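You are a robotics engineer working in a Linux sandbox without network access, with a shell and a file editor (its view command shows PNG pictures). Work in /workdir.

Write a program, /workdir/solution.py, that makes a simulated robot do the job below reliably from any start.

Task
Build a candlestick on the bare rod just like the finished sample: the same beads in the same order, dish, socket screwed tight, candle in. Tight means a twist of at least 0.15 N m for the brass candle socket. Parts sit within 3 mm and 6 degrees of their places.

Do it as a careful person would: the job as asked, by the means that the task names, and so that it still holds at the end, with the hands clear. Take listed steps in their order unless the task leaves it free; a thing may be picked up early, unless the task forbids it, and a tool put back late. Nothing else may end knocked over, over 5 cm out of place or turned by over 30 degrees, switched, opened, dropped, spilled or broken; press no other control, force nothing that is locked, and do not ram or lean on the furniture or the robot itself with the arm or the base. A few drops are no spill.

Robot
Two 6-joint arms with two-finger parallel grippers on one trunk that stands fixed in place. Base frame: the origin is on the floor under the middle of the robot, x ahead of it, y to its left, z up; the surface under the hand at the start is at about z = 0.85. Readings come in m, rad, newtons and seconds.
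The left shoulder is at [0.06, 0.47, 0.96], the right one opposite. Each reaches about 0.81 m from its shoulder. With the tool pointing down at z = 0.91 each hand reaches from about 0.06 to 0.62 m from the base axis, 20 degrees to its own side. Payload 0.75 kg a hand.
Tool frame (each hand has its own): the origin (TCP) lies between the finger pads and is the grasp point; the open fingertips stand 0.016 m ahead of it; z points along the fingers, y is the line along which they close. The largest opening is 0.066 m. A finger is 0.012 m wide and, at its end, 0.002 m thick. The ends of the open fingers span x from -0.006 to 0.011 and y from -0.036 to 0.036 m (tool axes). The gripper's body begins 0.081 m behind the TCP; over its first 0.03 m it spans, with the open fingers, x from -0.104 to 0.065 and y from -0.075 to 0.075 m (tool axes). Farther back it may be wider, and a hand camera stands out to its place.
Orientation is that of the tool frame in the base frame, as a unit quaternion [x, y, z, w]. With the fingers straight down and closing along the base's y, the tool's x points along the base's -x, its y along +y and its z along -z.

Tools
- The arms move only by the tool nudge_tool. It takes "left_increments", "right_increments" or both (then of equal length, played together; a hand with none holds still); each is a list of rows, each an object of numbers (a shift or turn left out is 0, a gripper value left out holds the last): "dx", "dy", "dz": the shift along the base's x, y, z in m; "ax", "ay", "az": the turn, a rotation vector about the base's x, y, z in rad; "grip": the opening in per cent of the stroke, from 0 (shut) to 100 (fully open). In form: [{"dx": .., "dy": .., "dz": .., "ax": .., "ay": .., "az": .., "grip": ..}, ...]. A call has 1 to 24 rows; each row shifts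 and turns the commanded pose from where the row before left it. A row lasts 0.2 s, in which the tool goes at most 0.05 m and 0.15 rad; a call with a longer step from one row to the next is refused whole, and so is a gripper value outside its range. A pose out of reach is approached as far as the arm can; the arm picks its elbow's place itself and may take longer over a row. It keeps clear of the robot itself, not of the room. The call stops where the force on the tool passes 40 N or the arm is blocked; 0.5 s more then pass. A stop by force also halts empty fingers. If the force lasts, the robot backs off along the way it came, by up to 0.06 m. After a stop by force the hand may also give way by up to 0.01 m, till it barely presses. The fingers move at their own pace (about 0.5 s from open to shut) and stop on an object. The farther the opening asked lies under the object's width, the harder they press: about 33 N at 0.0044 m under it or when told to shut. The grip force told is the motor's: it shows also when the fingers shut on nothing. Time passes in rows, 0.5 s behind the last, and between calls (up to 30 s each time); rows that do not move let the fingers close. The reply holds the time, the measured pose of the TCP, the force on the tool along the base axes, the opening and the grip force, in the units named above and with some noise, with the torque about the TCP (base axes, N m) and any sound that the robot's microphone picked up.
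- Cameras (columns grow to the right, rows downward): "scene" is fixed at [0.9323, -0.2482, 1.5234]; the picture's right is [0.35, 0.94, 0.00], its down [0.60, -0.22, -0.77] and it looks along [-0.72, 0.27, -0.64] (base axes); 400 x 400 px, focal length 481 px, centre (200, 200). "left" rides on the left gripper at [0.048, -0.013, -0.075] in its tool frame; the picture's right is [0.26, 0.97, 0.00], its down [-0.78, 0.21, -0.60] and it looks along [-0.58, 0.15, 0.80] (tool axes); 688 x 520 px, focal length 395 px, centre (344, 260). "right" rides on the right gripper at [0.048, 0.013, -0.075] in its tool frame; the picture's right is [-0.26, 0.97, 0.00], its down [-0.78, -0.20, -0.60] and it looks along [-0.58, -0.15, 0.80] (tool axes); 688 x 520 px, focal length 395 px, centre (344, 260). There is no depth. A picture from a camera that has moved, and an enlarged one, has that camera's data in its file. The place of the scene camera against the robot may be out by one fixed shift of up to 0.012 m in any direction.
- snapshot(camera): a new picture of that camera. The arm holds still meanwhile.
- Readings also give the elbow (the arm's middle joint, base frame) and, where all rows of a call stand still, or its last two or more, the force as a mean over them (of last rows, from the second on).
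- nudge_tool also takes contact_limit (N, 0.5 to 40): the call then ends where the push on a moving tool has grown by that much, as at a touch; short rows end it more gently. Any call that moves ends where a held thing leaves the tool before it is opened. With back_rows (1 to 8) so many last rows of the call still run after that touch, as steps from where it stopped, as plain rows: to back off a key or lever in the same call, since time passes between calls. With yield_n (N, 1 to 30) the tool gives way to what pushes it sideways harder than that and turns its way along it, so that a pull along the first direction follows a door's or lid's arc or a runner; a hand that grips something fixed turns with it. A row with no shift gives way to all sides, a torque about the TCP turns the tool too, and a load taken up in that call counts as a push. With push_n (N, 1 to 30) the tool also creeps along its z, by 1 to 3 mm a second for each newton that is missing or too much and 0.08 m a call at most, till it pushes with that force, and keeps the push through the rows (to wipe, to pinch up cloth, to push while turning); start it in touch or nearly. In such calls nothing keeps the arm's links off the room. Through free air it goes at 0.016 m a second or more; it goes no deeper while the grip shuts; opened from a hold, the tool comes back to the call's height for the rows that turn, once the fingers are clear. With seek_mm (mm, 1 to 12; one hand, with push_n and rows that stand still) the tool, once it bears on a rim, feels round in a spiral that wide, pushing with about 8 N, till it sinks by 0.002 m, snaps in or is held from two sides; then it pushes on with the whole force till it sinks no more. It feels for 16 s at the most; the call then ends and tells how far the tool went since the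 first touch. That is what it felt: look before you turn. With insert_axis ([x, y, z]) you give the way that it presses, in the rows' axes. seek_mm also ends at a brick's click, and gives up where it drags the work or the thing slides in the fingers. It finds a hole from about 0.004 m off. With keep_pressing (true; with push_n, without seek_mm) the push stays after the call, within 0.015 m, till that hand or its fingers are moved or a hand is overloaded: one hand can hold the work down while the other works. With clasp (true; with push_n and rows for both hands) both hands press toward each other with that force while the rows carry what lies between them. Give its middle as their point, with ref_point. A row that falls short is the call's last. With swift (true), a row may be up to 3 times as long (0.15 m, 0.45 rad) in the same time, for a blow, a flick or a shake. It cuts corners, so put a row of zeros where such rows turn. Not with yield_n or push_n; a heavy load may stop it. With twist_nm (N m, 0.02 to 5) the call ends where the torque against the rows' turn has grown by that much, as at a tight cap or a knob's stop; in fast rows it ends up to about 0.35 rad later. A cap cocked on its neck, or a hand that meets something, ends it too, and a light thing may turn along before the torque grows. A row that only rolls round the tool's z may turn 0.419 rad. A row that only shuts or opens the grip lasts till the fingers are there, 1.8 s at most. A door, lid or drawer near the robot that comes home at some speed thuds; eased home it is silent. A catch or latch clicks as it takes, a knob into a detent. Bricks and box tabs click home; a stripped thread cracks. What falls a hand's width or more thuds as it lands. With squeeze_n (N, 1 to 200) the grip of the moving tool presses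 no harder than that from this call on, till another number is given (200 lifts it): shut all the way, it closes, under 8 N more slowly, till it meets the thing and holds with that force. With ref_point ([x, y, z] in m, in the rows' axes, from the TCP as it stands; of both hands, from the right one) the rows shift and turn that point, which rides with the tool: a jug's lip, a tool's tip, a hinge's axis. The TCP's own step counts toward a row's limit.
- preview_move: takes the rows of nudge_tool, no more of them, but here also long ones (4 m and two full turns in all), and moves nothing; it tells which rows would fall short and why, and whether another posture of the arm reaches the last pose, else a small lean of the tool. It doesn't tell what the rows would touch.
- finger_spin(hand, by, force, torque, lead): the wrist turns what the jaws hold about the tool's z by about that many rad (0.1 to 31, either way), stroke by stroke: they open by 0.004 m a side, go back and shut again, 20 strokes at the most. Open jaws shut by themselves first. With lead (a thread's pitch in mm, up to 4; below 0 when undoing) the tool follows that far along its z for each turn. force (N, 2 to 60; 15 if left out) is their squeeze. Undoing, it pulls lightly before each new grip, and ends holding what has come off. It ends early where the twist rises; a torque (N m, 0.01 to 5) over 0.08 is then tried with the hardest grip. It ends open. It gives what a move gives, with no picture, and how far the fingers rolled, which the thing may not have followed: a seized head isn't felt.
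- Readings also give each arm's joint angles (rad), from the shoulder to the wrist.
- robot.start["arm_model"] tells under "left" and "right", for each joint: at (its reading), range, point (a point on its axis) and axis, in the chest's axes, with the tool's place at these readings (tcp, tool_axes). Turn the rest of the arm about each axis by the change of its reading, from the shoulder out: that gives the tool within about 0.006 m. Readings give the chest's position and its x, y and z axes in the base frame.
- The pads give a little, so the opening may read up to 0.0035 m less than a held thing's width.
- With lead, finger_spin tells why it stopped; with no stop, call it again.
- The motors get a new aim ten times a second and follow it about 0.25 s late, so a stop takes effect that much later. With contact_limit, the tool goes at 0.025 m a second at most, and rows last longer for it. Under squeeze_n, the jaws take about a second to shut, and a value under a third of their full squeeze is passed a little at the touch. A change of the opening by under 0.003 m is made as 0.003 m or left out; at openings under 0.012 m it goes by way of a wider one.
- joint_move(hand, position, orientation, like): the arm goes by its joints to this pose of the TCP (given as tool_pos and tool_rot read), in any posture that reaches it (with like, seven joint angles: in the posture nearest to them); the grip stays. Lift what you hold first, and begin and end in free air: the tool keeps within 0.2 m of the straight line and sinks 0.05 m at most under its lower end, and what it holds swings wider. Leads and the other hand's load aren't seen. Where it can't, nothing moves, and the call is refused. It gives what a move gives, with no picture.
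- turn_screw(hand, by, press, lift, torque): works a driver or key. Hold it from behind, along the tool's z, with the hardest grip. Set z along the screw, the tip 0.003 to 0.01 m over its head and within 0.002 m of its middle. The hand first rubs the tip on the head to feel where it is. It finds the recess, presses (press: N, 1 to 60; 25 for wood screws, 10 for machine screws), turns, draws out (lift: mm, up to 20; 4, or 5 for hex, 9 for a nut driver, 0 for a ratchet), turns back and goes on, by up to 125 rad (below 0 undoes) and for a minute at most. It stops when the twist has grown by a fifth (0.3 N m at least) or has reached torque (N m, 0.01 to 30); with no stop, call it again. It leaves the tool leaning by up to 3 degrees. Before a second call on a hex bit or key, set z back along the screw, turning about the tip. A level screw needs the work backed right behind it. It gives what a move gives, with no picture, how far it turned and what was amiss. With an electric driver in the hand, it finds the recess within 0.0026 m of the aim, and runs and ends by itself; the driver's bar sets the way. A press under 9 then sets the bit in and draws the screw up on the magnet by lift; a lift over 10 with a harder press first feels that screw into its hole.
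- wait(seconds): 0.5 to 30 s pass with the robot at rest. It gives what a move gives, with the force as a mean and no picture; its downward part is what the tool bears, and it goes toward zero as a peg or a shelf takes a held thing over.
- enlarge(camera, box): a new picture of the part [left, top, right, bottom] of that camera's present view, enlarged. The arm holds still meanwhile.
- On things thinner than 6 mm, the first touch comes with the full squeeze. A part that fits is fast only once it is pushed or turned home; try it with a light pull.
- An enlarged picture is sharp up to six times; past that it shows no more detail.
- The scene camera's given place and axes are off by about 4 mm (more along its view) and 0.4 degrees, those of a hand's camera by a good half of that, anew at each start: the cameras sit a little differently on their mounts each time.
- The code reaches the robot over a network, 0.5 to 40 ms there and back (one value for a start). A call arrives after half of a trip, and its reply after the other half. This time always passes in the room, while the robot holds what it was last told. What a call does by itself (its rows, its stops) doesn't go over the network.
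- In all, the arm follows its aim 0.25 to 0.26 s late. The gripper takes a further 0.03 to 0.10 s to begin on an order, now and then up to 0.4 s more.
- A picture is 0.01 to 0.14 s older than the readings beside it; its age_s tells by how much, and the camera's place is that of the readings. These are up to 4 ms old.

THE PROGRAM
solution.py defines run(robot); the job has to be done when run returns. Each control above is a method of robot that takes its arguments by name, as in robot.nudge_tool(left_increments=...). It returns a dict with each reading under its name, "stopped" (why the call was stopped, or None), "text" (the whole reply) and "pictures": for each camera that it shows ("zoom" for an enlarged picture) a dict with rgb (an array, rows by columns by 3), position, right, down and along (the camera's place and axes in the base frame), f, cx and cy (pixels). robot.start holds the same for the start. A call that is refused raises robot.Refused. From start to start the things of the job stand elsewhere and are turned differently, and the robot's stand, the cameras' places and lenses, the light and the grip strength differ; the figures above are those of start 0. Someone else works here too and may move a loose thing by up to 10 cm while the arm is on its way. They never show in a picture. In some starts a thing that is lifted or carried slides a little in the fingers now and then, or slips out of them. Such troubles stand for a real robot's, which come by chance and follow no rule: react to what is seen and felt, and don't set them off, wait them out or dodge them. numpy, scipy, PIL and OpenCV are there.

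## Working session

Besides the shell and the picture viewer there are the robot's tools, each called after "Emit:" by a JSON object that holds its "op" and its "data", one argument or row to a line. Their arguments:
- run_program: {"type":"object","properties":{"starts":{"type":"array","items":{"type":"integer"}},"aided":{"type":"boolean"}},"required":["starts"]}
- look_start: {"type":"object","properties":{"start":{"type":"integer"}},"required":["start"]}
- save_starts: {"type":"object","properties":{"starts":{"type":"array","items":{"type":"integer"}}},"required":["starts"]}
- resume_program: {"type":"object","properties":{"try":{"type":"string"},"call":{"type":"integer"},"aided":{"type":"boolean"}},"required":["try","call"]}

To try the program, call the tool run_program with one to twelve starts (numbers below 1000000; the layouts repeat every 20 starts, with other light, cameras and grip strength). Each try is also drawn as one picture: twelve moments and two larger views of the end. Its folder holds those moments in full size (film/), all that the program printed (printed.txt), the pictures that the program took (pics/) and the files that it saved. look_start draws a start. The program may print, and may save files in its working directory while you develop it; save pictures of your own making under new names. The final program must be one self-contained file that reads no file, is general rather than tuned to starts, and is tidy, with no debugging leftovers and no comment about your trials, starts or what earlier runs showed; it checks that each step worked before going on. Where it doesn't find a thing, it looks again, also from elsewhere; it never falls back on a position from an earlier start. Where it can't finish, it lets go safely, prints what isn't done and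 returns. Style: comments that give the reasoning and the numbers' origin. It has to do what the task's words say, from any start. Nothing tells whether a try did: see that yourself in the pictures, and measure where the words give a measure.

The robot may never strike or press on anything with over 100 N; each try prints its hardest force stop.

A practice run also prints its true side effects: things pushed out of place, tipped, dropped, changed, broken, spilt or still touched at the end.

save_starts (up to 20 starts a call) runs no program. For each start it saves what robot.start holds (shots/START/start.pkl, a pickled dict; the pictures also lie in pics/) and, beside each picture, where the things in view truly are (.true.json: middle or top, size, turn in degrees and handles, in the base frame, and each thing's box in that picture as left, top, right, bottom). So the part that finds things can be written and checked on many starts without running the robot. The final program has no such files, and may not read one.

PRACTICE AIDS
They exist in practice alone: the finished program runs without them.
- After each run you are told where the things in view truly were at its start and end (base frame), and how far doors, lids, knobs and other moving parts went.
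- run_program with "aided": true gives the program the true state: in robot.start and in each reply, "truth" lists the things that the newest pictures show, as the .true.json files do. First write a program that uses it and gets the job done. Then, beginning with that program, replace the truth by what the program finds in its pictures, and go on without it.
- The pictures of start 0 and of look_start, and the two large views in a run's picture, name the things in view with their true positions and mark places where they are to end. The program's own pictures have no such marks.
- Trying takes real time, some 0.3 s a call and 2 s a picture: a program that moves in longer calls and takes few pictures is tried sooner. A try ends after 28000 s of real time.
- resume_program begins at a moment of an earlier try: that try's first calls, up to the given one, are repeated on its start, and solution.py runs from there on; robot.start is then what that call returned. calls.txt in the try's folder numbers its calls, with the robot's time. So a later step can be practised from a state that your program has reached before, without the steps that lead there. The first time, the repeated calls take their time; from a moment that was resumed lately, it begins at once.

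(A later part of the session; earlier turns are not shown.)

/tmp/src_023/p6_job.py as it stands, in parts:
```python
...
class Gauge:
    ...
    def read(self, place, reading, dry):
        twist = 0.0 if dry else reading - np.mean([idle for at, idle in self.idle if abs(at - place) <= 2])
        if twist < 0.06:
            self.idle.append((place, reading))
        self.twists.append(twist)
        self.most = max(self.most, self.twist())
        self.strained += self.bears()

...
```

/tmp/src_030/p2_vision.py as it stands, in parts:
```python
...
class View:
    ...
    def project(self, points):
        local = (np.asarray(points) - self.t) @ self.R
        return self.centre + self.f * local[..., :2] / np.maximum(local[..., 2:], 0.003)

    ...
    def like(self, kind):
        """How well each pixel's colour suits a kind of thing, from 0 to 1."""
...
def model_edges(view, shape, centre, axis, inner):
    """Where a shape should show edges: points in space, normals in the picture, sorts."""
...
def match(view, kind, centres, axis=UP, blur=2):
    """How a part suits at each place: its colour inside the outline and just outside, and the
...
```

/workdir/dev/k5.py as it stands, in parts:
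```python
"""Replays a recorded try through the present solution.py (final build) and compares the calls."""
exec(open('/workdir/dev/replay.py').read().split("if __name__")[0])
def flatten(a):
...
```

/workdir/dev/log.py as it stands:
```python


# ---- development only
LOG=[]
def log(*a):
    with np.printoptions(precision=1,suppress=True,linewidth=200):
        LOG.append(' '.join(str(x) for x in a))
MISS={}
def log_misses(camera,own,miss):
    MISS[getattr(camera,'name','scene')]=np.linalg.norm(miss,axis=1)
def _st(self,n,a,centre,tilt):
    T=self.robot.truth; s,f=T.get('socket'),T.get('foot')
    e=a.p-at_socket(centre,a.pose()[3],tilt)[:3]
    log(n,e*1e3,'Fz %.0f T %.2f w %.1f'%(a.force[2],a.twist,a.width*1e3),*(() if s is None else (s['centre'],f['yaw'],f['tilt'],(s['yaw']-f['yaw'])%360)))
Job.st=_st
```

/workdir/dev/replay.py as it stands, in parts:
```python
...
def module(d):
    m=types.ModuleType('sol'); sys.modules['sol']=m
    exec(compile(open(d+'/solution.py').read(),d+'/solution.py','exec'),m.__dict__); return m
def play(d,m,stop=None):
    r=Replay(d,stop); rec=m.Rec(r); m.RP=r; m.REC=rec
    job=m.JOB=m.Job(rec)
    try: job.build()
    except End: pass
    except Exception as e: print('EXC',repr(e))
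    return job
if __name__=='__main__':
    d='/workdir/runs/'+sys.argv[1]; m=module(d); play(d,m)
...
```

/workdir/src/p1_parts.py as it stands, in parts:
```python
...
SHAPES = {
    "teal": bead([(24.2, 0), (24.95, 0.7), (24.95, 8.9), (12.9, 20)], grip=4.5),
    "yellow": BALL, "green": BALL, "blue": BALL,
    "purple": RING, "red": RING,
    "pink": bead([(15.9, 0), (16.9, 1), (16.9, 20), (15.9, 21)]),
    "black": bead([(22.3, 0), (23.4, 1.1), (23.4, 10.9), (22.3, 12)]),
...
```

View /workdir/dev/m.png

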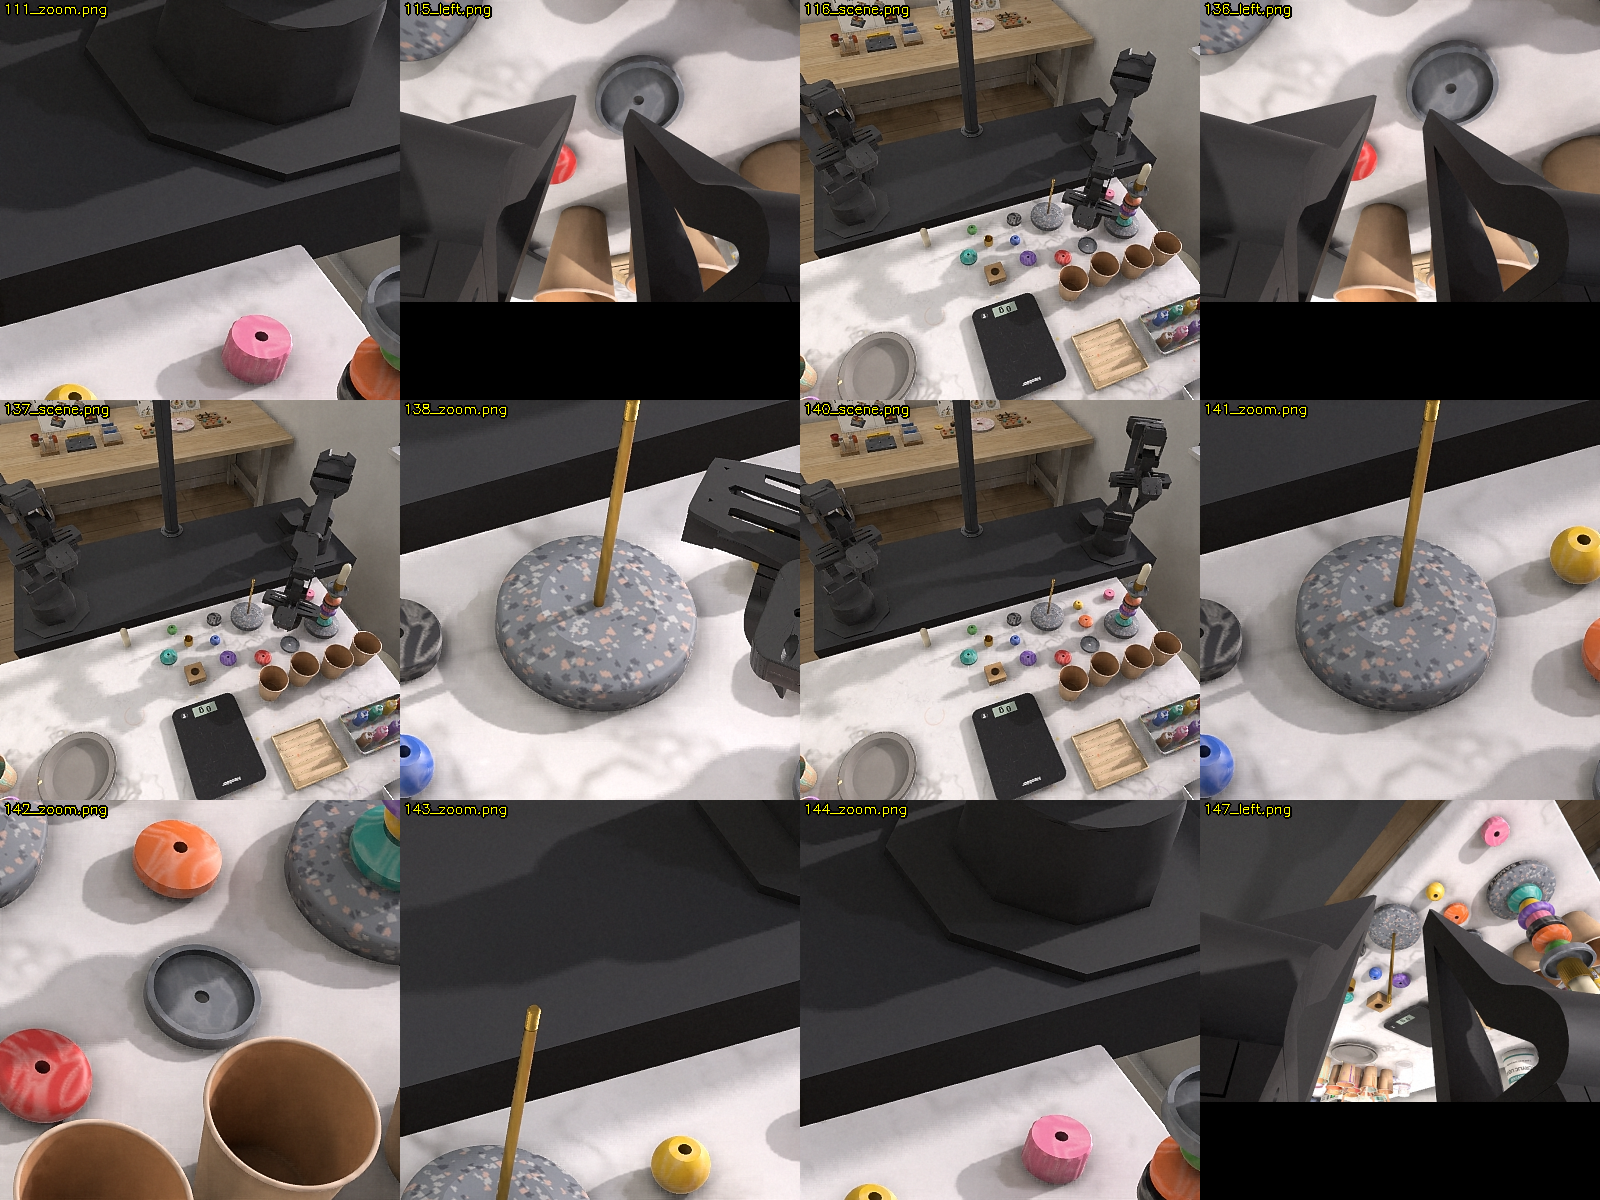

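```bash
cd /workdir; sed -n 150,280p src/p2_vision.py; cat > dev/k7.py <<'P'
exec(open('/workdir/dev/replay.py').read().split("if __name__")[0])
d='/workdir/runs/035_start49'; m=module(d)
se=m.search; ims=[]
def f(view,kind,*a):
    r=se(view,kind,*a)
    if kind=='dish' and r and r[0].centre[0]>.3:
        fit=r[0]; print(m.RP.file[-14:],fit.centre*1e3,'sup %.2f seen %.2f merit %.2f'%(fit.support,fit.seen,fit.merit),np.ravel(m.match(view,kind,fit.centre[None],fit.axis))*100)
        im=(np.clip(view.rgb,0,1)*255*(.5+.5*view.free[...,None])).astype(np.uint8); X,N,S=m.model_edges(view,m.SHAPES[kind],fit.centre,fit.axis,True)
        for u in view.project(X): cv2.circle(im,tuple(u.round().astype(int)),1,(255,0,0),-1)
        ims.append(cv2.resize(np.vstack([im,np.repeat((view.like('dish')*255).astype(np.uint8)[...,None],3,2)]),(400,800)))
    return r
m.search=f
job=play(d,m)
cv2.imwrite('/workdir/dev/m.png',np.hstack(ims[-5:])[...,::-1])
P
timeout 200 python3 dev/k7.py
```

```text
    rows = np.arange(len(best))
    a, b, c = (rise[rows, k[best] + d] for d in (-1, 0, 1))
    offset = t[k[best]] + step * np.clip(0.5 * (a - c) / np.minimum(a - 2 * b + c, -1e-9), -0.5, 0.5)
    return offset, np.minimum(merit[rows, best], 1), clear[:, len(k) // 2]


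def edge_slopes(view, points, normals, pivot):
    """How far each edge moves along its normal (px) as the body shifts and turns."""
    local = (points - view.t) @ view.R
    pull = np.c_[normals, -np.sum(normals * local[:, :2], 1) / local[:, 2]] * view.f / local[:, 2:]
    pull = pull @ view.R.T
    return np.c_[pull, np.cross(points - pivot, pull)]


class Fit:
    """A thing's pose as fitted in one view, and how well the picture bears it out."""

    def __init__(self, centre, axis, doubt, support, seen, hole):
        self.centre, self.axis = centre, axis
        self.doubt = doubt                  # the covariance of its shift and turn, 6 x 6
        self.support = support              # share of the visible outline that has its edge
        self.seen = seen                    # share of the outline that isn't hidden
        self.hole = hole                    # share of the hole's rim that has its edge (1 if hidden)


def fit_edges(view, kind, edges_at, centre, axis, spread, reach):
    """Moves a model till its edges lie on the picture's, in ever narrower searches.

    `spread` is how far the first guess may be off (3 shifts, 3 turns), `reach` the first
    search's width in pixels.
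    """
    prior = np.diag(1 / np.asarray(spread, float) ** 2)
    moved = np.zeros(6)
    reaches = [r for r in reach * 0.6 ** np.arange(12) if r > 3.5]
    for reach in reaches[:1] + reaches + [3.5, 3, 3]:
        points, normals, sorts = edges_at(centre, axis, reach)
        offset, merit, seen = find_edges(view, kind, view.project(points), normals, sorts, reach)
        slopes = edge_slopes(view, points, normals, centre)
        change = np.zeros(6)
        for width in np.array([1, 0.5, 0.3, 0.22, 0.22]) * reach:
            # Neighbouring points err together, so each counts as good to 2 px at best.
            weight = merit / (1 + ((offset - slopes @ change) / width) ** 2) ** 2 / max(2, reach / 3) ** 2
            information = slopes.T @ (slopes * weight[:, None])
            change = np.linalg.solve(information + prior, slopes.T @ (weight * offset) - prior @ moved)
        moved += change
        centre, axis = centre + change[:3], turn(change[3:]) @ axis
    hit = (np.abs(offset - slopes @ change) < 1.6) & (merit > 0.04)
    outline, hole = seen & (sorts == OUTLINE), seen & (sorts == HOLE)
    # What the edges can't tell: the model's size is good to 0.7 %, its shape to 0.1 mm and 5 mrad.
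    doubt = np.linalg.inv(information + prior) + np.diag([1e-4 ** 2] * 3 + [0.005 ** 2] * 3)
    doubt[:3, :3] += 0.007 ** 2 * np.outer(centre - view.t, centre - view.t)
    return Fit(centre, axis, doubt, np.sum(hit & outline) / max(outline.sum(), 8),
               outline.sum() / np.sum(sorts == OUTLINE), 1 - np.sum(~hit & hole) / max(hole.sum(), 8))


def fit_part(view, kind, centre, axis=UP, shift=0.01, lean=0.002, reach=0.006):
    """Fits a part near a guessed pose; `shift`, `lean` and `reach` tell how far off that may be."""
    shape = SHAPES[kind]
    scale = view.f / max(view.depth(centre), 0.03)

    def edges_at(c, a, width):
        return model_edges(view, shape, c, a, inner=width < 0.004 * scale or width < 4)

    spread = np.r_[np.broadcast_to(shift, 3), np.broadcast_to(lean, 3)]
    return fit_edges(view, kind, edges_at, centre, axis, spread, reach * scale)


def match(view, kind, centres, axis=UP, blur=2):
    """How a part suits at each place: its colour inside the outline and just outside, and the
    share of the outline that lies on a contrast within `blur` pixels."""
    shape = SHAPES[kind]
    rays = unit(centres - view.t)
    e = unit(np.cross(rays, axis + [1e-6, 0, 0]))
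    a = np.linspace(0, 2 * np.pi, 24, endpoint=False)[:, None]
    ways = np.cos(a) * e[:, None] + np.sin(a) * np.cross(rays, e)[:, None]
    along = ways @ axis
    sideways = ways - along[..., None] * axis
    # The body's farthest point in each of these directions lies on its outline. On a straight
    # side that is an end of it, so the side's middle is taken where it is nearly as far.
    extent = np.linalg.norm(sideways, axis=2)[..., None] * shape.profile[:, 0] + along[..., None] * shape.profile[:, 1]
    farthest = extent > extent.max(axis=2, keepdims=True) - 0.0001
    r, z = (farthest @ shape.profile / farthest.sum(axis=2, keepdims=True)).transpose(2, 0, 1)
    edge = r[..., None] * unit(sideways) + z[..., None] * axis

    def mean(values, u):
        """Over the points that aren't hidden; more than half hidden counts against it."""
        free = pick(view.free, u)
        return (values * free).sum(axis=1) / np.maximum(free.sum(axis=1), 0.5 * free.shape[1])

    inner, outer, rim = (view.project(centres[:, None] + offsets)
                         for offsets in (np.hstack([0.8 * edge, 0.45 * edge]), edge + 0.005 * ways, edge))
    tone, step = cv2.blur(view.tone, (blur | 1, blur | 1)), 0.8 * blur * unit(outer - rim)
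    rise = pick(tone, rim + step) - pick(tone, rim - step)
    size = np.sum(rise ** 2, axis=2) * (rise[..., 0] > 0 if kind in GREY else 1)
    like = view.like(kind)
    return mean(pick(like, inner), inner), mean(pick(like, outer), outer), mean(size / (size + 0.01), rim)


def candidates(view, kind, allowed, count=3, axis=UP):
    """The places on the table that look most like this part, with their scores."""
    shape = SHAPES[kind]
    stride = int(np.clip(view.f / (view.t[2] - TABLE) * 0.0012, 1, 6))
    coloured = cv2.blur(view.like(kind) * view.free, (4 * stride + 1,) * 2) + (kind == "foot")
    rows, columns = np.nonzero(coloured[::stride, ::stride] > 0.15)
    rays = np.c_[(np.c_[columns, rows] * stride - view.centre) / view.f, np.ones(len(rows))] @ view.R.T
    rays = rays[rays[:, 2] < -0.1]
    centres = view.t + rays * ((shape.rest(axis) - view.t[2]) / rays[:, 2:])
    centres = centres[allowed(centres)]
    centres = centres[::len(centres) // 20000 + 1]
    if not len(centres):
        return []
    inside, outside, contrast = match(view, kind, centres, axis, max(2, stride))
    # A grey thing's shadow has its colour, so there the outline has to tell.
    colour = np.minimum(1, 2 * inside) if kind in GREY else np.clip(inside - 0.7 * outside, 0, 1)
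    return peaks(centres, colour * contrast ** (2 if kind in GREY else 0.5), 1.5 * shape.radius, 0.1, count)


def peaks(places, scores, apart, least, count):
    """The best places that lie some way apart, with their scores."""
    found, scores = [], scores.copy()
    while len(found) < count and scores.max() > least:
        best = np.argmax(scores)
        found.append((places[best], float(scores[best])))
        scores[np.linalg.norm(places - places[best], axis=1) < apart] = 0
    return found


def fuse(values, doubts):
    """The mean of some measurements, each weighted by the inverse of its covariance."""
    weights = np.linalg.inv(doubts)
    return np.linalg.solve(weights.sum(axis=0), np.einsum("nij,nj->i", weights, values))
s/020_zoom.png [430.6 212.1 854.1] sup 0.94 seen 1.00 merit 0.94 [90.2  0.  13.7]
s/082_left.png [429.5 203.7 854.1] sup 0.65 seen 0.92 merit 0.65 [77.5  0.3 47.3]
s/109_zoom.png [426.  173.9 854.1] sup 0.61 seen 1.00 merit 0.61 [98.8  0.  43.7]
s/115_left.png [429.2 170.5 854.1] sup 0.93 seen 0.77 merit 0.93 [85.6  0.1 49.5]
s/142_zoom.png [424.9 180.3 854.1] sup 0.35 seen 1.00 merit 0.35 [98.6  0.  39.1]
EXC KeyError('dish')
```

View /workdir/dev/m.png

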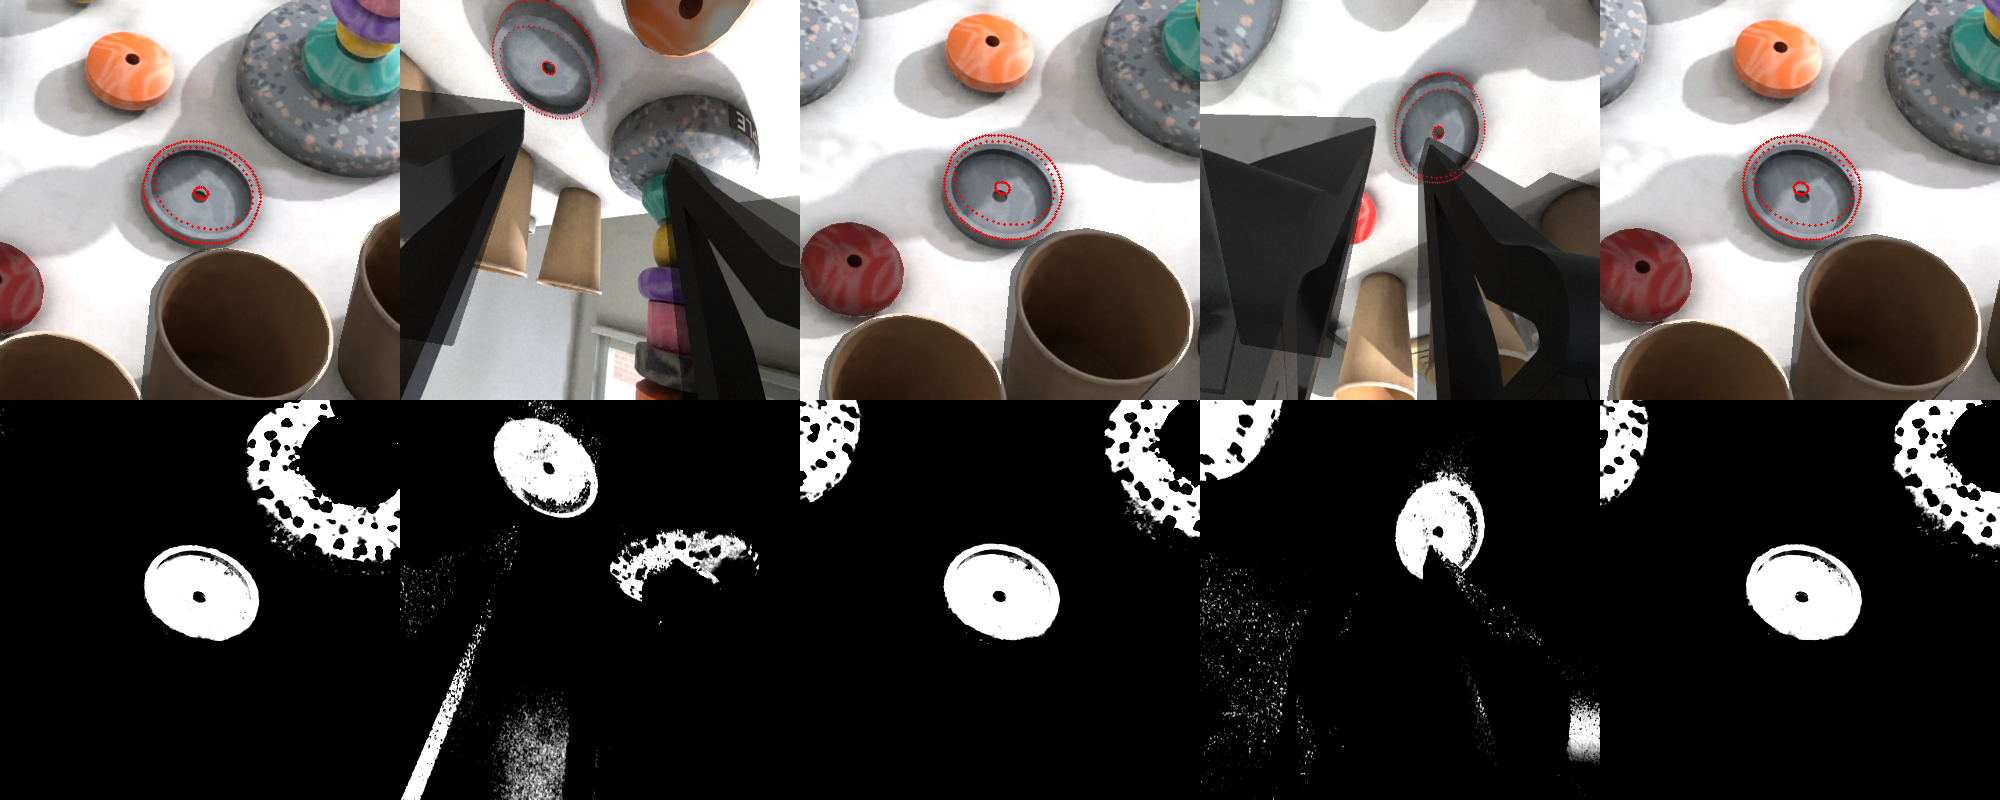

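```bash
cd /workdir && ls && ls dev src runs | head -120 && wc -l src/*.py && cat dev/final.sh dev/mk.sh dev/ed.py
```

```text
__pycache__
dev
pics
runs
shots
solution.py
src
start0
dev:
a1.py
a2.py
a3.py
a4.py
a5.py
a6.py
a7.py
ang.py
base.py
c1.py
c10.py
c2.py
c3.py
c4.py
c5.py
c6.py
c7.py
c8.py
c9.py
cal008.pkl
ck.py
col.py
collect.py
d1.py
d2.py
d3.py
d4.py
d5.py
dv.py
e1.py
e10.py
e11.py
e12.py
e13.py
e14.py
e15.py
e16.py
e17.py
e18.py
e19.py
e2.py
e3.py
e4.py
e5.py
e6.py
e7.py
e8.py
e9.py
ed.py
f1.py
f2.py
f3.py
f4.py
f5.py
f6.py
fake.py
final.sh
fits.pkl
fits_022.pkl
g1.py
j1.py
j2.py
j3.py
j4.py
j5.py
j6.py
j7.py
jumps.py
k1.py
k10.py
k2.py
k3.py
k4.py
k5.py
k6.py
k7.py
k8.py
k9.py
kin.py
l1.py
last.py
layouts.pkl
layouts.py
log.py
lst.py
lst.txt
m.png
m10.png
m17.png
m3.png
m5.png
mk.sh
mont.py
obs008.pkl
p1.py
p2.py
plansim.py
rec.py
replay.py
s1.py
s2.py
s3.py
sc0.png
sc1.png
show.sh
slips.py
sum.sh
t1.py
t2.py

runs:
002_start0
003_start0
004_start0
005_start0
006_start0
007_start5
008_start10
008_start17
    14 src/p0_head.py
   142 src/p1_parts.py
   280 src/p2_vision.py
   384 src/p3_arm.py
   151 src/p4_plan.py
   475 src/p5_room.py
   830 src/p6_job.py
    15 src/p7_run.py
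  2291 total
#!/bin/bash
cd /workdir; python3 - <<'P'
import glob,re
parts=[''.join(l for l in open(f) if '#DEV' not in l).strip('\n') for f in sorted(glob.glob('src/p*.py'))]
text=parts[0]
for p in parts[1:]: text+=('\n\n' if text.endswith('"""') else '\n\n\n')+p
open('solution.py','w').write(text+'\n')
P
python3 -m py_compile solution.py; wc solution.py
#!/bin/bash
cd /workdir; cat src/p*.py dev/log.py dev/rec.py "$@" > solution.py; python3 -m py_compile solution.py
def sub(f,a,b):
    f='/workdir/src/'+f; s=open(f).read(); assert s.count(a)==1,(f,a,s.count(a)); open(f,'w').write(s.replace(a,b))
def cut(f,a,z,b):
    """Replaces from the start of a up to (not including) z."""
    f='/workdir/src/'+f; s=open(f).read(); assert s.count(a)==1,(f,a,s.count(a)); i=s.index(a); j=s.index(z,i); open(f,'w').write(s[:i]+b+s[j:])
```

```bash
cd /workdir && cat src/p0_head.py src/p1_parts.py src/p2_vision.py
```

```text
"""Builds a candlestick like the sample: beads, dish, socket screwed tight, candle.

1. The fixed camera finds the things on the table, by colour and by their fitted outlines.
2. The arms' readings are off by more than a bead's hole allows. So each hand looks at the
   beads from several postures, and the errors of both arms and all cameras are solved for.
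3. A hand camera reads the order of the beads from the sample.
4. Each part is looked at again, picked up, measured in the fingers against the rod's tip,
   lowered on, and then seen to sit in its place.
5. One hand holds the foot down while the other screws the socket on in strokes, till the
   wrist's readings prove the twist.

A step that fails is begun anew from a fresh look, with the part wherever it has got to.
Lengths are in m, angles in rad and forces in N, unless said otherwise.
"""
import collections
import contextlib
import functools
import itertools

import cv2
import numpy as np
from scipy.spatial.transform import Rotation

MM = 0.001
UP = np.array([0.0, 0.0, 1.0])
TABLE = 0.85                    # the surface's height, from the robot's description
HANDS = ("left", "right")


class Setback(Exception):
    """A step didn't work out; it is to be tried anew after a fresh look."""


class Lost(Setback):
    """The candlestick isn't where it was last seen."""


class GiveUp(Exception):
    """The job can't be finished."""


# ----------------------------------------------------------------------------------------
# The parts: all are solids of revolution. Sizes in mm, measured in close-up pictures.
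# ----------------------------------------------------------------------------------------

class Shape:
    """A convex solid of revolution whose origin is the middle of its axis."""

    def __init__(self, profile, rings=(), grip=None, wall=None, side=0):
        profile = np.array(profile, float) * MM
        self.height = profile[:, 1].max()
        self.radius = profile[:, 0].max()
        self.profile = profile - [0, self.height / 2]
        # Sharp circles inside the outline: radius, height, face (1 top, -1 bottom, 0 side), is a hole.
        self.rings = [(r * MM, z * MM - self.height / 2, face, hole) for r, z, face, hole in rings]
        # Height over its bottom at which the fingers take it.
        self.grip = self.height / 2 if grip is None else grip * MM
        # They close on the whole of it, or on its wall at their left (1) or right (-1) side.
        self.width, self.side = wall * MM if side else 2 * self.radius, side
        self.aside = side * (self.radius - self.width / 2)
        self.reversible = np.allclose(self.profile[::-1] * [1, -1], self.profile)

    def rest(self, axis):
        """The height of its middle when it lies on the table with this axis."""
        return TABLE + np.max(self.profile @ [flat(axis), -axis[2]])


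def rounded(radius, height, bulge, reach=90.0):
    """Profile whose side is an elliptic arc that stands out by `bulge`."""
    a = np.radians(np.linspace(-reach, reach, 17))
    return np.c_[radius - bulge * (1 - np.cos(a)), height / 2 * (1 + np.sin(a) / np.sin(a[-1]))]


def bead(profile, grip=None):
    top = max(z for _, z in profile)
    return Shape(profile, [(3.6, top, 1, True), (3.6, 0, -1, True)], grip)


BALL = bead(rounded(15.5, 26, 14.7, 60.4))
RING = bead(rounded(24.45, 15, 6.9, 85))
DISH = [(27.4, 0), (27.85, 0.5), (27.85, 8.2)], [(3.5, 3, 1, False), (24.3, 8.2, 1, False)]
# Taken by its wall, with one fingertip just over its floor, the dish needs less room.
DISH_BY_WALL = [Shape(*DISH, grip=10.8, wall=3.5, side=side) for side in (1, -1)]
SHAPES = {
    "teal": bead([(24.2, 0), (24.95, 0.7), (24.95, 8.9), (12.9, 20)], grip=4.5),
    "yellow": BALL, "green": BALL, "blue": BALL,
    "purple": RING, "red": RING,
    "pink": bead([(15.9, 0), (16.9, 1), (16.9, 20), (15.9, 21)]),
    "black": bead([(22.3, 0), (23.4, 1.1), (23.4, 10.9), (22.3, 12)]),
    "orange": bead([(11.9, 0), (22, 5.9), (22, 14.1), (11.9, 20)]),
    "dish": Shape(*DISH),
    "socket": Shape([(8.5, 0), (13.55, 6.2), (13.75, 30)],
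                    [(10.9, 28.8, 1, True), (13.75, 30, 0, False), (13.55, 6.2, 0, False)], grip=18),
    "candle": Shape([(8.2, 0), (10.45, 2.3), (10.45, 68), (7.8, 76.3), (2.5, 80)], grip=40),
    "foot": Shape([(51.5, 0), (51.9, 2), (51.9, 14.9), (50.5, 17), (30, 22), (10, 24)]),
    "cup": Shape([(26, 0), (38.5, 83)]),
    "block": Shape([(30, 0), (30, 24)]),
}
BEADS = ("teal", "green", "blue", "purple", "red", "pink", "orange", "yellow", "black")
GREY = ("black", "foot")

# Colour of each kind once the table is balanced to white: ranges of hue (degrees),
# saturation and brightness, as they appear in sun and shade.
COLOURS = {
    "teal": ((160, 190), (0.22, 1), (0.12, 2)),
    "yellow": ((37, 56), (0.42, 1), (0.45, 2)),
    "green": ((90, 135), (0.2, 1), (0.12, 2)),
    "blue": ((212, 238), (0.28, 1), (0.15, 2)),
    "purple": ((248, 285), (0.18, 1), (0.15, 2)),
    "red": ((-6, 8), (0.35, 1), (0.25, 2)),
    "pink": ((-38, -11), (0.18, 1), (0.3, 2)),
    "orange": ((10, 23.5), (0.45, 1), (0.45, 2)),
    "black": (None, (0, 0.14), (0.1, 0.52)),
    "dish": ((185, 250), (0.04, 0.2), (0.2, 0.9)),
    "foot": (None, (0, 0.28), (0.2, 0.85)),
    "socket": ((30, 50), (0.55, 1), (0.12, 2)),
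    "rod": ((30, 52), (0.45, 1), (0.15, 2)),
    "far rod": ((30, 60), (0.15, 1), (0.15, 2)),        # two pixels wide, it blends with what is behind
    "candle": ((33, 62), (0.09, 0.33), (0.45, 2)),
    "cup": ((22, 34), (0.3, 0.8), (0.15, 0.95)),
    "block": ((28, 38), (0.33, 0.55), (0.35, 1.0)),
}


def grid(xs, ys, zs):
    return np.array(list(itertools.product(xs, ys, zs)), float)


def unit(v):
    v = np.asarray(v, float)
    return v / np.maximum(np.linalg.norm(v, axis=-1, keepdims=True), 1e-12)


def turn(rotvec):
    return Rotation.from_rotvec(rotvec).as_matrix()


def rotvec(R):
    return Rotation.from_matrix(R).as_rotvec()


def across(axis):
    """Two unit vectors at right angles to the axis and to each other."""
    e = unit(np.cross(axis, [1, 0, 0] if abs(axis[0]) < 0.9 else [0, 1, 0]))
    return e, np.cross(axis, e)


def angle(a, b):
    return float(np.arccos(np.clip(unit(a) @ unit(b), -1, 1)))


def flat(v):
    """Length of a vector's horizontal part."""
    return float(np.hypot(v[0], v[1]))


# ----------------------------------------------------------------------------------------
# Seeing: colour tells what a thing is, its outline fitted to the edges tells where it is.
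# ----------------------------------------------------------------------------------------

def white_of(rgb):
    """The table's colour in a picture: the brightest fifth of its unsaturated pixels."""
    rgb = rgb.astype(np.float32)
    low, high = rgb.min(2), rgb.max(2)
    plain = (high - low < 0.2 * high) & (high < 253)
    return np.median(rgb[plain & (low >= np.percentile(low[plain], 80))], axis=0)


def within(x, low, high, soft):
    """1 inside a range, falling to 0 over `soft` across each of its ends."""
    return np.clip(np.minimum(x - low, high - x) / soft + 0.5, 0, 1)


def pick(image, pixels):
    """An image's values at fractional pixels (an array of n x m x 2)."""
    pixels = np.asarray(pixels, np.float32)
    return cv2.remap(image, pixels[..., 0], pixels[..., 1], cv2.INTER_LINEAR,
                     borderMode=cv2.BORDER_CONSTANT, borderValue=0)


class View:
    """A picture with its camera; R has the picture's right, down and along as columns."""

    def __init__(self, picture, camera, read):
        self.camera, self.read = camera, read
        self.t, self.R = camera.camera_pose(*read)
        self.f, self.centre = picture["f"], np.array([picture["cx"], picture["cy"]]) - 0.5
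        # The colour cast stays, but each picture has its own exposure. Only a picture that is
        # nearly all table is dimmed, and by under a third, so a darker "white" isn't the table.
        balanced = picture["rgb"] / camera.white
        level = max(0.7, np.percentile(balanced[::3, ::3].min(axis=2), 90))
        self.rgb = cv2.GaussianBlur((balanced / level).astype(np.float32), (0, 0), 0.7)
        self.size = np.array(self.rgb.shape[1::-1])
        self.hsv = cv2.cvtColor(self.rgb, cv2.COLOR_RGB2HSV)
        # Edges are sought in brightness and two colour differences. Colour weighs more,
        # since shadows make edges in brightness alone.
        self.tone = cv2.transform(self.rgb, np.float32([[.33, .33, .33], [1.3, -1.3, 0], [0, 1.3, -1.3]]))
        self.free = np.ones(self.rgb.shape[:2], np.float32)     # 0 where the view is blocked
        self.likeness = {}
        self.keep()

    def keep(self):
        """What is marked as blocked so far stays so."""
        self.kept = self.free.copy()

    def clear(self):
        self.free[:] = self.kept

    def project(self, points):
        local = (np.asarray(points) - self.t) @ self.R
        return self.centre + self.f * local[..., :2] / np.maximum(local[..., 2:], 0.003)

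    def depth(self, point):
        return (point - self.t) @ self.R[:, 2]

    def shows(self, point, margin=0.0):
        u = self.project(point)
        return self.depth(point) > 0.02 and bool(np.all((u > margin) & (u < self.size - margin)))

    def block(self, points, margin=0):
        """Marks the convex body spanned by these points as standing in the way."""
        if self.depth(points).min() < 0.005:
            return
        hull = cv2.convexHull(np.clip(self.project(points), -9000, 9000).astype(np.int32))
        cv2.fillConvexPoly(self.free, hull, 0)
        if margin:
            cv2.polylines(self.free, [hull], True, 0, int(2 * margin) + 1)

    def like(self, kind):
        """How well each pixel's colour suits a kind of thing, from 0 to 1."""
        if kind not in self.likeness:
            hue, sat, val = COLOURS[kind]
            h, s, v = cv2.split(self.hsv)
            p = within(s, sat[0] or -1, sat[1] + (sat[1] == 1), 0.02 + 0.15 * sat[0])
            p *= within(v, *val, 0.08)
            if hue:
                off = (h - np.mean(hue) + 180) % 360 - 180
                p *= within(np.abs(off), -99, np.ptp(hue) / 2, 2 + 0.1 * np.ptp(hue))
            self.likeness[kind] = p.astype(np.float32)
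        return self.likeness[kind]


def circles(profile, centre, axis, count=72):
    """Points on the circles (radius, height) around an axis: circles x count x 3."""
    e, g = across(axis)
    a = np.linspace(0, 2 * np.pi, count, endpoint=False)[:, None]
    profile = np.asarray(profile)
    return centre + profile[:, 1, None, None] * axis + profile[:, 0, None, None] * (np.cos(a) * e + np.sin(a) * g)


def border(view, points, count):
    """Evenly spaced points on the outline of a convex body, and its normals in the picture."""
    u = view.project(points)
    order = cv2.convexHull(u.astype(np.float32), returnPoints=False)[:, 0]
    order = np.r_[order, order[0]]
    sides = np.diff(u[order], axis=0)
    length = np.r_[0, np.cumsum(np.linalg.norm(sides, axis=1))]
    at = (np.arange(count) + 0.5) / count * length[-1]
    i = np.searchsorted(length, at) - 1
    part = ((at - length[i]) / (length[i + 1] - length[i]))[:, None]
    return points[order[i]] * (1 - part) + points[order[i + 1]] * part, unit(sides[i][:, ::-1] * [1, -1])


OUTLINE, HOLE, CREASE = 0, 1, 2


def model_edges(view, shape, centre, axis, inner):
    """Where a shape should show edges: points in space, normals in the picture, sorts."""
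    parts = [border(view, circles(shape.profile, centre, axis).reshape(-1, 3), 110) + (OUTLINE,)]
    for r, z, face, hole in shape.rings if inner else ():
        ring, eye = circles([(r, z)], centre, axis)[0], unit(view.t - centre - z * axis)
        points, normals = border(view, ring, 24 if r < 0.005 else 48)
        if face == 0:                   # on the side: its nearer part shows
            shown = unit(points - centre - z * axis) @ unit(eye - axis * (eye @ axis)) > 0.3
            parts.append((points[shown], normals[shown], CREASE))
        elif face * eye @ axis > 0.15:  # seen from under 9 degrees, a circle is too flat to be told
            parts.append((points, normals, HOLE if hole else CREASE))
    return (np.vstack([p[0] for p in parts]), np.vstack([p[1] for p in parts]),
            np.concatenate([np.full(len(p[0]), p[2]) for p in parts]))


def find_edges(view, kind, pixels, normals, sorts, reach):
    """For each model point: the offset to the best edge along its normal, and its merit."""
    step = max(0.7, reach / 16)
    n = int(np.ceil(reach / step)) + 5
    t = np.arange(-n, n + 1) * step
    line = pixels[:, None] + t[:, None] * normals[:, None]
    side = normals[:, None, ::-1] * [1.2, -1.2] * step
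    tone = (pick(view.tone, line - side) + pick(view.tone, line) + pick(view.tone, line + side)) / 3
    slope = np.gradient(tone, axis=1)
    rise = np.linalg.norm(slope, axis=2) / (0.25 + np.minimum(tone[..., 0], 0.6))
    colour, free = pick(view.like(kind), line), pick(view.free, line)
    k = np.arange(5, 2 * n - 4)
    inside = (colour[:, k - 3] + colour[:, k - 4] + colour[:, k - 5]) / 3
    outside = (colour[:, k + 3] + colour[:, k + 4] + colour[:, k + 5]) / 3
    brighter = slope[:, k, 0] > 0
    outline = (0.15 + 0.85 * inside) * (np.where(brighter, 1, 0.3) if kind in GREY else 1 - 0.75 * outside)
    if kind == "socket":                # at a glancing angle brass mirrors whatever is near
        outline = np.maximum(outline, 0.7)
    hole = brighter * within(tone[:, k - 3, 0], -1, 0.3, 0.25)
    suits = np.select([sorts[:, None] == OUTLINE, sorts[:, None] == HOLE], [outline, hole], 0.6)
    peak = (rise[:, k] >= rise[:, k - 1]) & (rise[:, k] > rise[:, k + 1])
    clear = np.minimum(free[:, k - 3], free[:, k + 3]) > 0.99
    merit = rise[:, k] ** 2 / (rise[:, k] ** 2 + 0.03 ** 2) * rise[:, k] ** 0.25 * 1.5 * suits * peak * clear
    best = np.argmax(merit * np.exp(-1.5 * (t[k] / reach) ** 2), axis=1)
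    rows = np.arange(len(best))
    a, b, c = (rise[rows, k[best] + d] for d in (-1, 0, 1))
    offset = t[k[best]] + step * np.clip(0.5 * (a - c) / np.minimum(a - 2 * b + c, -1e-9), -0.5, 0.5)
    return offset, np.minimum(merit[rows, best], 1), clear[:, len(k) // 2]


def edge_slopes(view, points, normals, pivot):
    """How far each edge moves along its normal (px) as the body shifts and turns."""
    local = (points - view.t) @ view.R
    pull = np.c_[normals, -np.sum(normals * local[:, :2], 1) / local[:, 2]] * view.f / local[:, 2:]
    pull = pull @ view.R.T
    return np.c_[pull, np.cross(points - pivot, pull)]


class Fit:
    """A thing's pose as fitted in one view, and how well the picture bears it out."""

    def __init__(self, centre, axis, doubt, support, seen, hole):
        self.centre, self.axis = centre, axis
        self.doubt = doubt                  # the covariance of its shift and turn, 6 x 6
        self.support = support              # share of the visible outline that has its edge
        self.seen = seen                    # share of the outline that isn't hidden
        self.hole = hole                    # share of the hole's rim that has its edge (1 if hidden)


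def fit_edges(view, kind, edges_at, centre, axis, spread, reach):
    """Moves a model till its edges lie on the picture's, in ever narrower searches.

    `spread` is how far the first guess may be off (3 shifts, 3 turns), `reach` the first
    search's width in pixels.
    """
    prior = np.diag(1 / np.asarray(spread, float) ** 2)
    moved = np.zeros(6)
    reaches = [r for r in reach * 0.6 ** np.arange(12) if r > 3.5]
    for reach in reaches[:1] + reaches + [3.5, 3, 3]:
        points, normals, sorts = edges_at(centre, axis, reach)
        offset, merit, seen = find_edges(view, kind, view.project(points), normals, sorts, reach)
        slopes = edge_slopes(view, points, normals, centre)
        change = np.zeros(6)
        for width in np.array([1, 0.5, 0.3, 0.22, 0.22]) * reach:
            # Neighbouring points err together, so each counts as good to 2 px at best.
            weight = merit / (1 + ((offset - slopes @ change) / width) ** 2) ** 2 / max(2, reach / 3) ** 2
            information = slopes.T @ (slopes * weight[:, None])
            change = np.linalg.solve(information + prior, slopes.T @ (weight * offset) - prior @ moved)
        moved += change
        centre, axis = centre + change[:3], turn(change[3:]) @ axis
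    hit = (np.abs(offset - slopes @ change) < 1.6) & (merit > 0.04)
    outline, hole = seen & (sorts == OUTLINE), seen & (sorts == HOLE)
    # What the edges can't tell: the model's size is good to 0.7 %, its shape to 0.1 mm and 5 mrad.
    doubt = np.linalg.inv(information + prior) + np.diag([1e-4 ** 2] * 3 + [0.005 ** 2] * 3)
    doubt[:3, :3] += 0.007 ** 2 * np.outer(centre - view.t, centre - view.t)
    return Fit(centre, axis, doubt, np.sum(hit & outline) / max(outline.sum(), 8),
               outline.sum() / np.sum(sorts == OUTLINE), 1 - np.sum(~hit & hole) / max(hole.sum(), 8))


def fit_part(view, kind, centre, axis=UP, shift=0.01, lean=0.002, reach=0.006):
    """Fits a part near a guessed pose; `shift`, `lean` and `reach` tell how far off that may be."""
    shape = SHAPES[kind]
    scale = view.f / max(view.depth(centre), 0.03)

    def edges_at(c, a, width):
        return model_edges(view, shape, c, a, inner=width < 0.004 * scale or width < 4)

    spread = np.r_[np.broadcast_to(shift, 3), np.broadcast_to(lean, 3)]
    return fit_edges(view, kind, edges_at, centre, axis, spread, reach * scale)


def match(view, kind, centres, axis=UP, blur=2):
    """How a part suits at each place: its colour inside the outline and just outside, and the
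    share of the outline that lies on a contrast within `blur` pixels."""
    shape = SHAPES[kind]
    rays = unit(centres - view.t)
    e = unit(np.cross(rays, axis + [1e-6, 0, 0]))
    a = np.linspace(0, 2 * np.pi, 24, endpoint=False)[:, None]
    ways = np.cos(a) * e[:, None] + np.sin(a) * np.cross(rays, e)[:, None]
    along = ways @ axis
    sideways = ways - along[..., None] * axis
    # The body's farthest point in each of these directions lies on its outline. On a straight
    # side that is an end of it, so the side's middle is taken where it is nearly as far.
    extent = np.linalg.norm(sideways, axis=2)[..., None] * shape.profile[:, 0] + along[..., None] * shape.profile[:, 1]
    farthest = extent > extent.max(axis=2, keepdims=True) - 0.0001
    r, z = (farthest @ shape.profile / farthest.sum(axis=2, keepdims=True)).transpose(2, 0, 1)
    edge = r[..., None] * unit(sideways) + z[..., None] * axis

    def mean(values, u):
        """Over the points that aren't hidden; more than half hidden counts against it."""
        free = pick(view.free, u)
        return (values * free).sum(axis=1) / np.maximum(free.sum(axis=1), 0.5 * free.shape[1])

    inner, outer, rim = (view.project(centres[:, None] + offsets)
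                         for offsets in (np.hstack([0.8 * edge, 0.45 * edge]), edge + 0.005 * ways, edge))
    tone, step = cv2.blur(view.tone, (blur | 1, blur | 1)), 0.8 * blur * unit(outer - rim)
    rise = pick(tone, rim + step) - pick(tone, rim - step)
    size = np.sum(rise ** 2, axis=2) * (rise[..., 0] > 0 if kind in GREY else 1)
    like = view.like(kind)
    return mean(pick(like, inner), inner), mean(pick(like, outer), outer), mean(size / (size + 0.01), rim)


def candidates(view, kind, allowed, count=3, axis=UP):
    """The places on the table that look most like this part, with their scores."""
    shape = SHAPES[kind]
    stride = int(np.clip(view.f / (view.t[2] - TABLE) * 0.0012, 1, 6))
    coloured = cv2.blur(view.like(kind) * view.free, (4 * stride + 1,) * 2) + (kind == "foot")
    rows, columns = np.nonzero(coloured[::stride, ::stride] > 0.15)
    rays = np.c_[(np.c_[columns, rows] * stride - view.centre) / view.f, np.ones(len(rows))] @ view.R.T
    rays = rays[rays[:, 2] < -0.1]
    centres = view.t + rays * ((shape.rest(axis) - view.t[2]) / rays[:, 2:])
    centres = centres[allowed(centres)]
    centres = centres[::len(centres) // 20000 + 1]
    if not len(centres):
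        return []
    inside, outside, contrast = match(view, kind, centres, axis, max(2, stride))
    # A grey thing's shadow has its colour, so there the outline has to tell.
    colour = np.minimum(1, 2 * inside) if kind in GREY else np.clip(inside - 0.7 * outside, 0, 1)
    return peaks(centres, colour * contrast ** (2 if kind in GREY else 0.5), 1.5 * shape.radius, 0.1, count)


def peaks(places, scores, apart, least, count):
    """The best places that lie some way apart, with their scores."""
    found, scores = [], scores.copy()
    while len(found) < count and scores.max() > least:
        best = np.argmax(scores)
        found.append((places[best], float(scores[best])))
        scores[np.linalg.norm(places - places[best], axis=1) < apart] = 0
    return found


def fuse(values, doubts):
    """The mean of some measurements, each weighted by the inverse of its covariance."""
    weights = np.linalg.inv(doubts)
    return np.linalg.solve(weights.sum(axis=0), np.einsum("nij,nj->i", weights, values))
```

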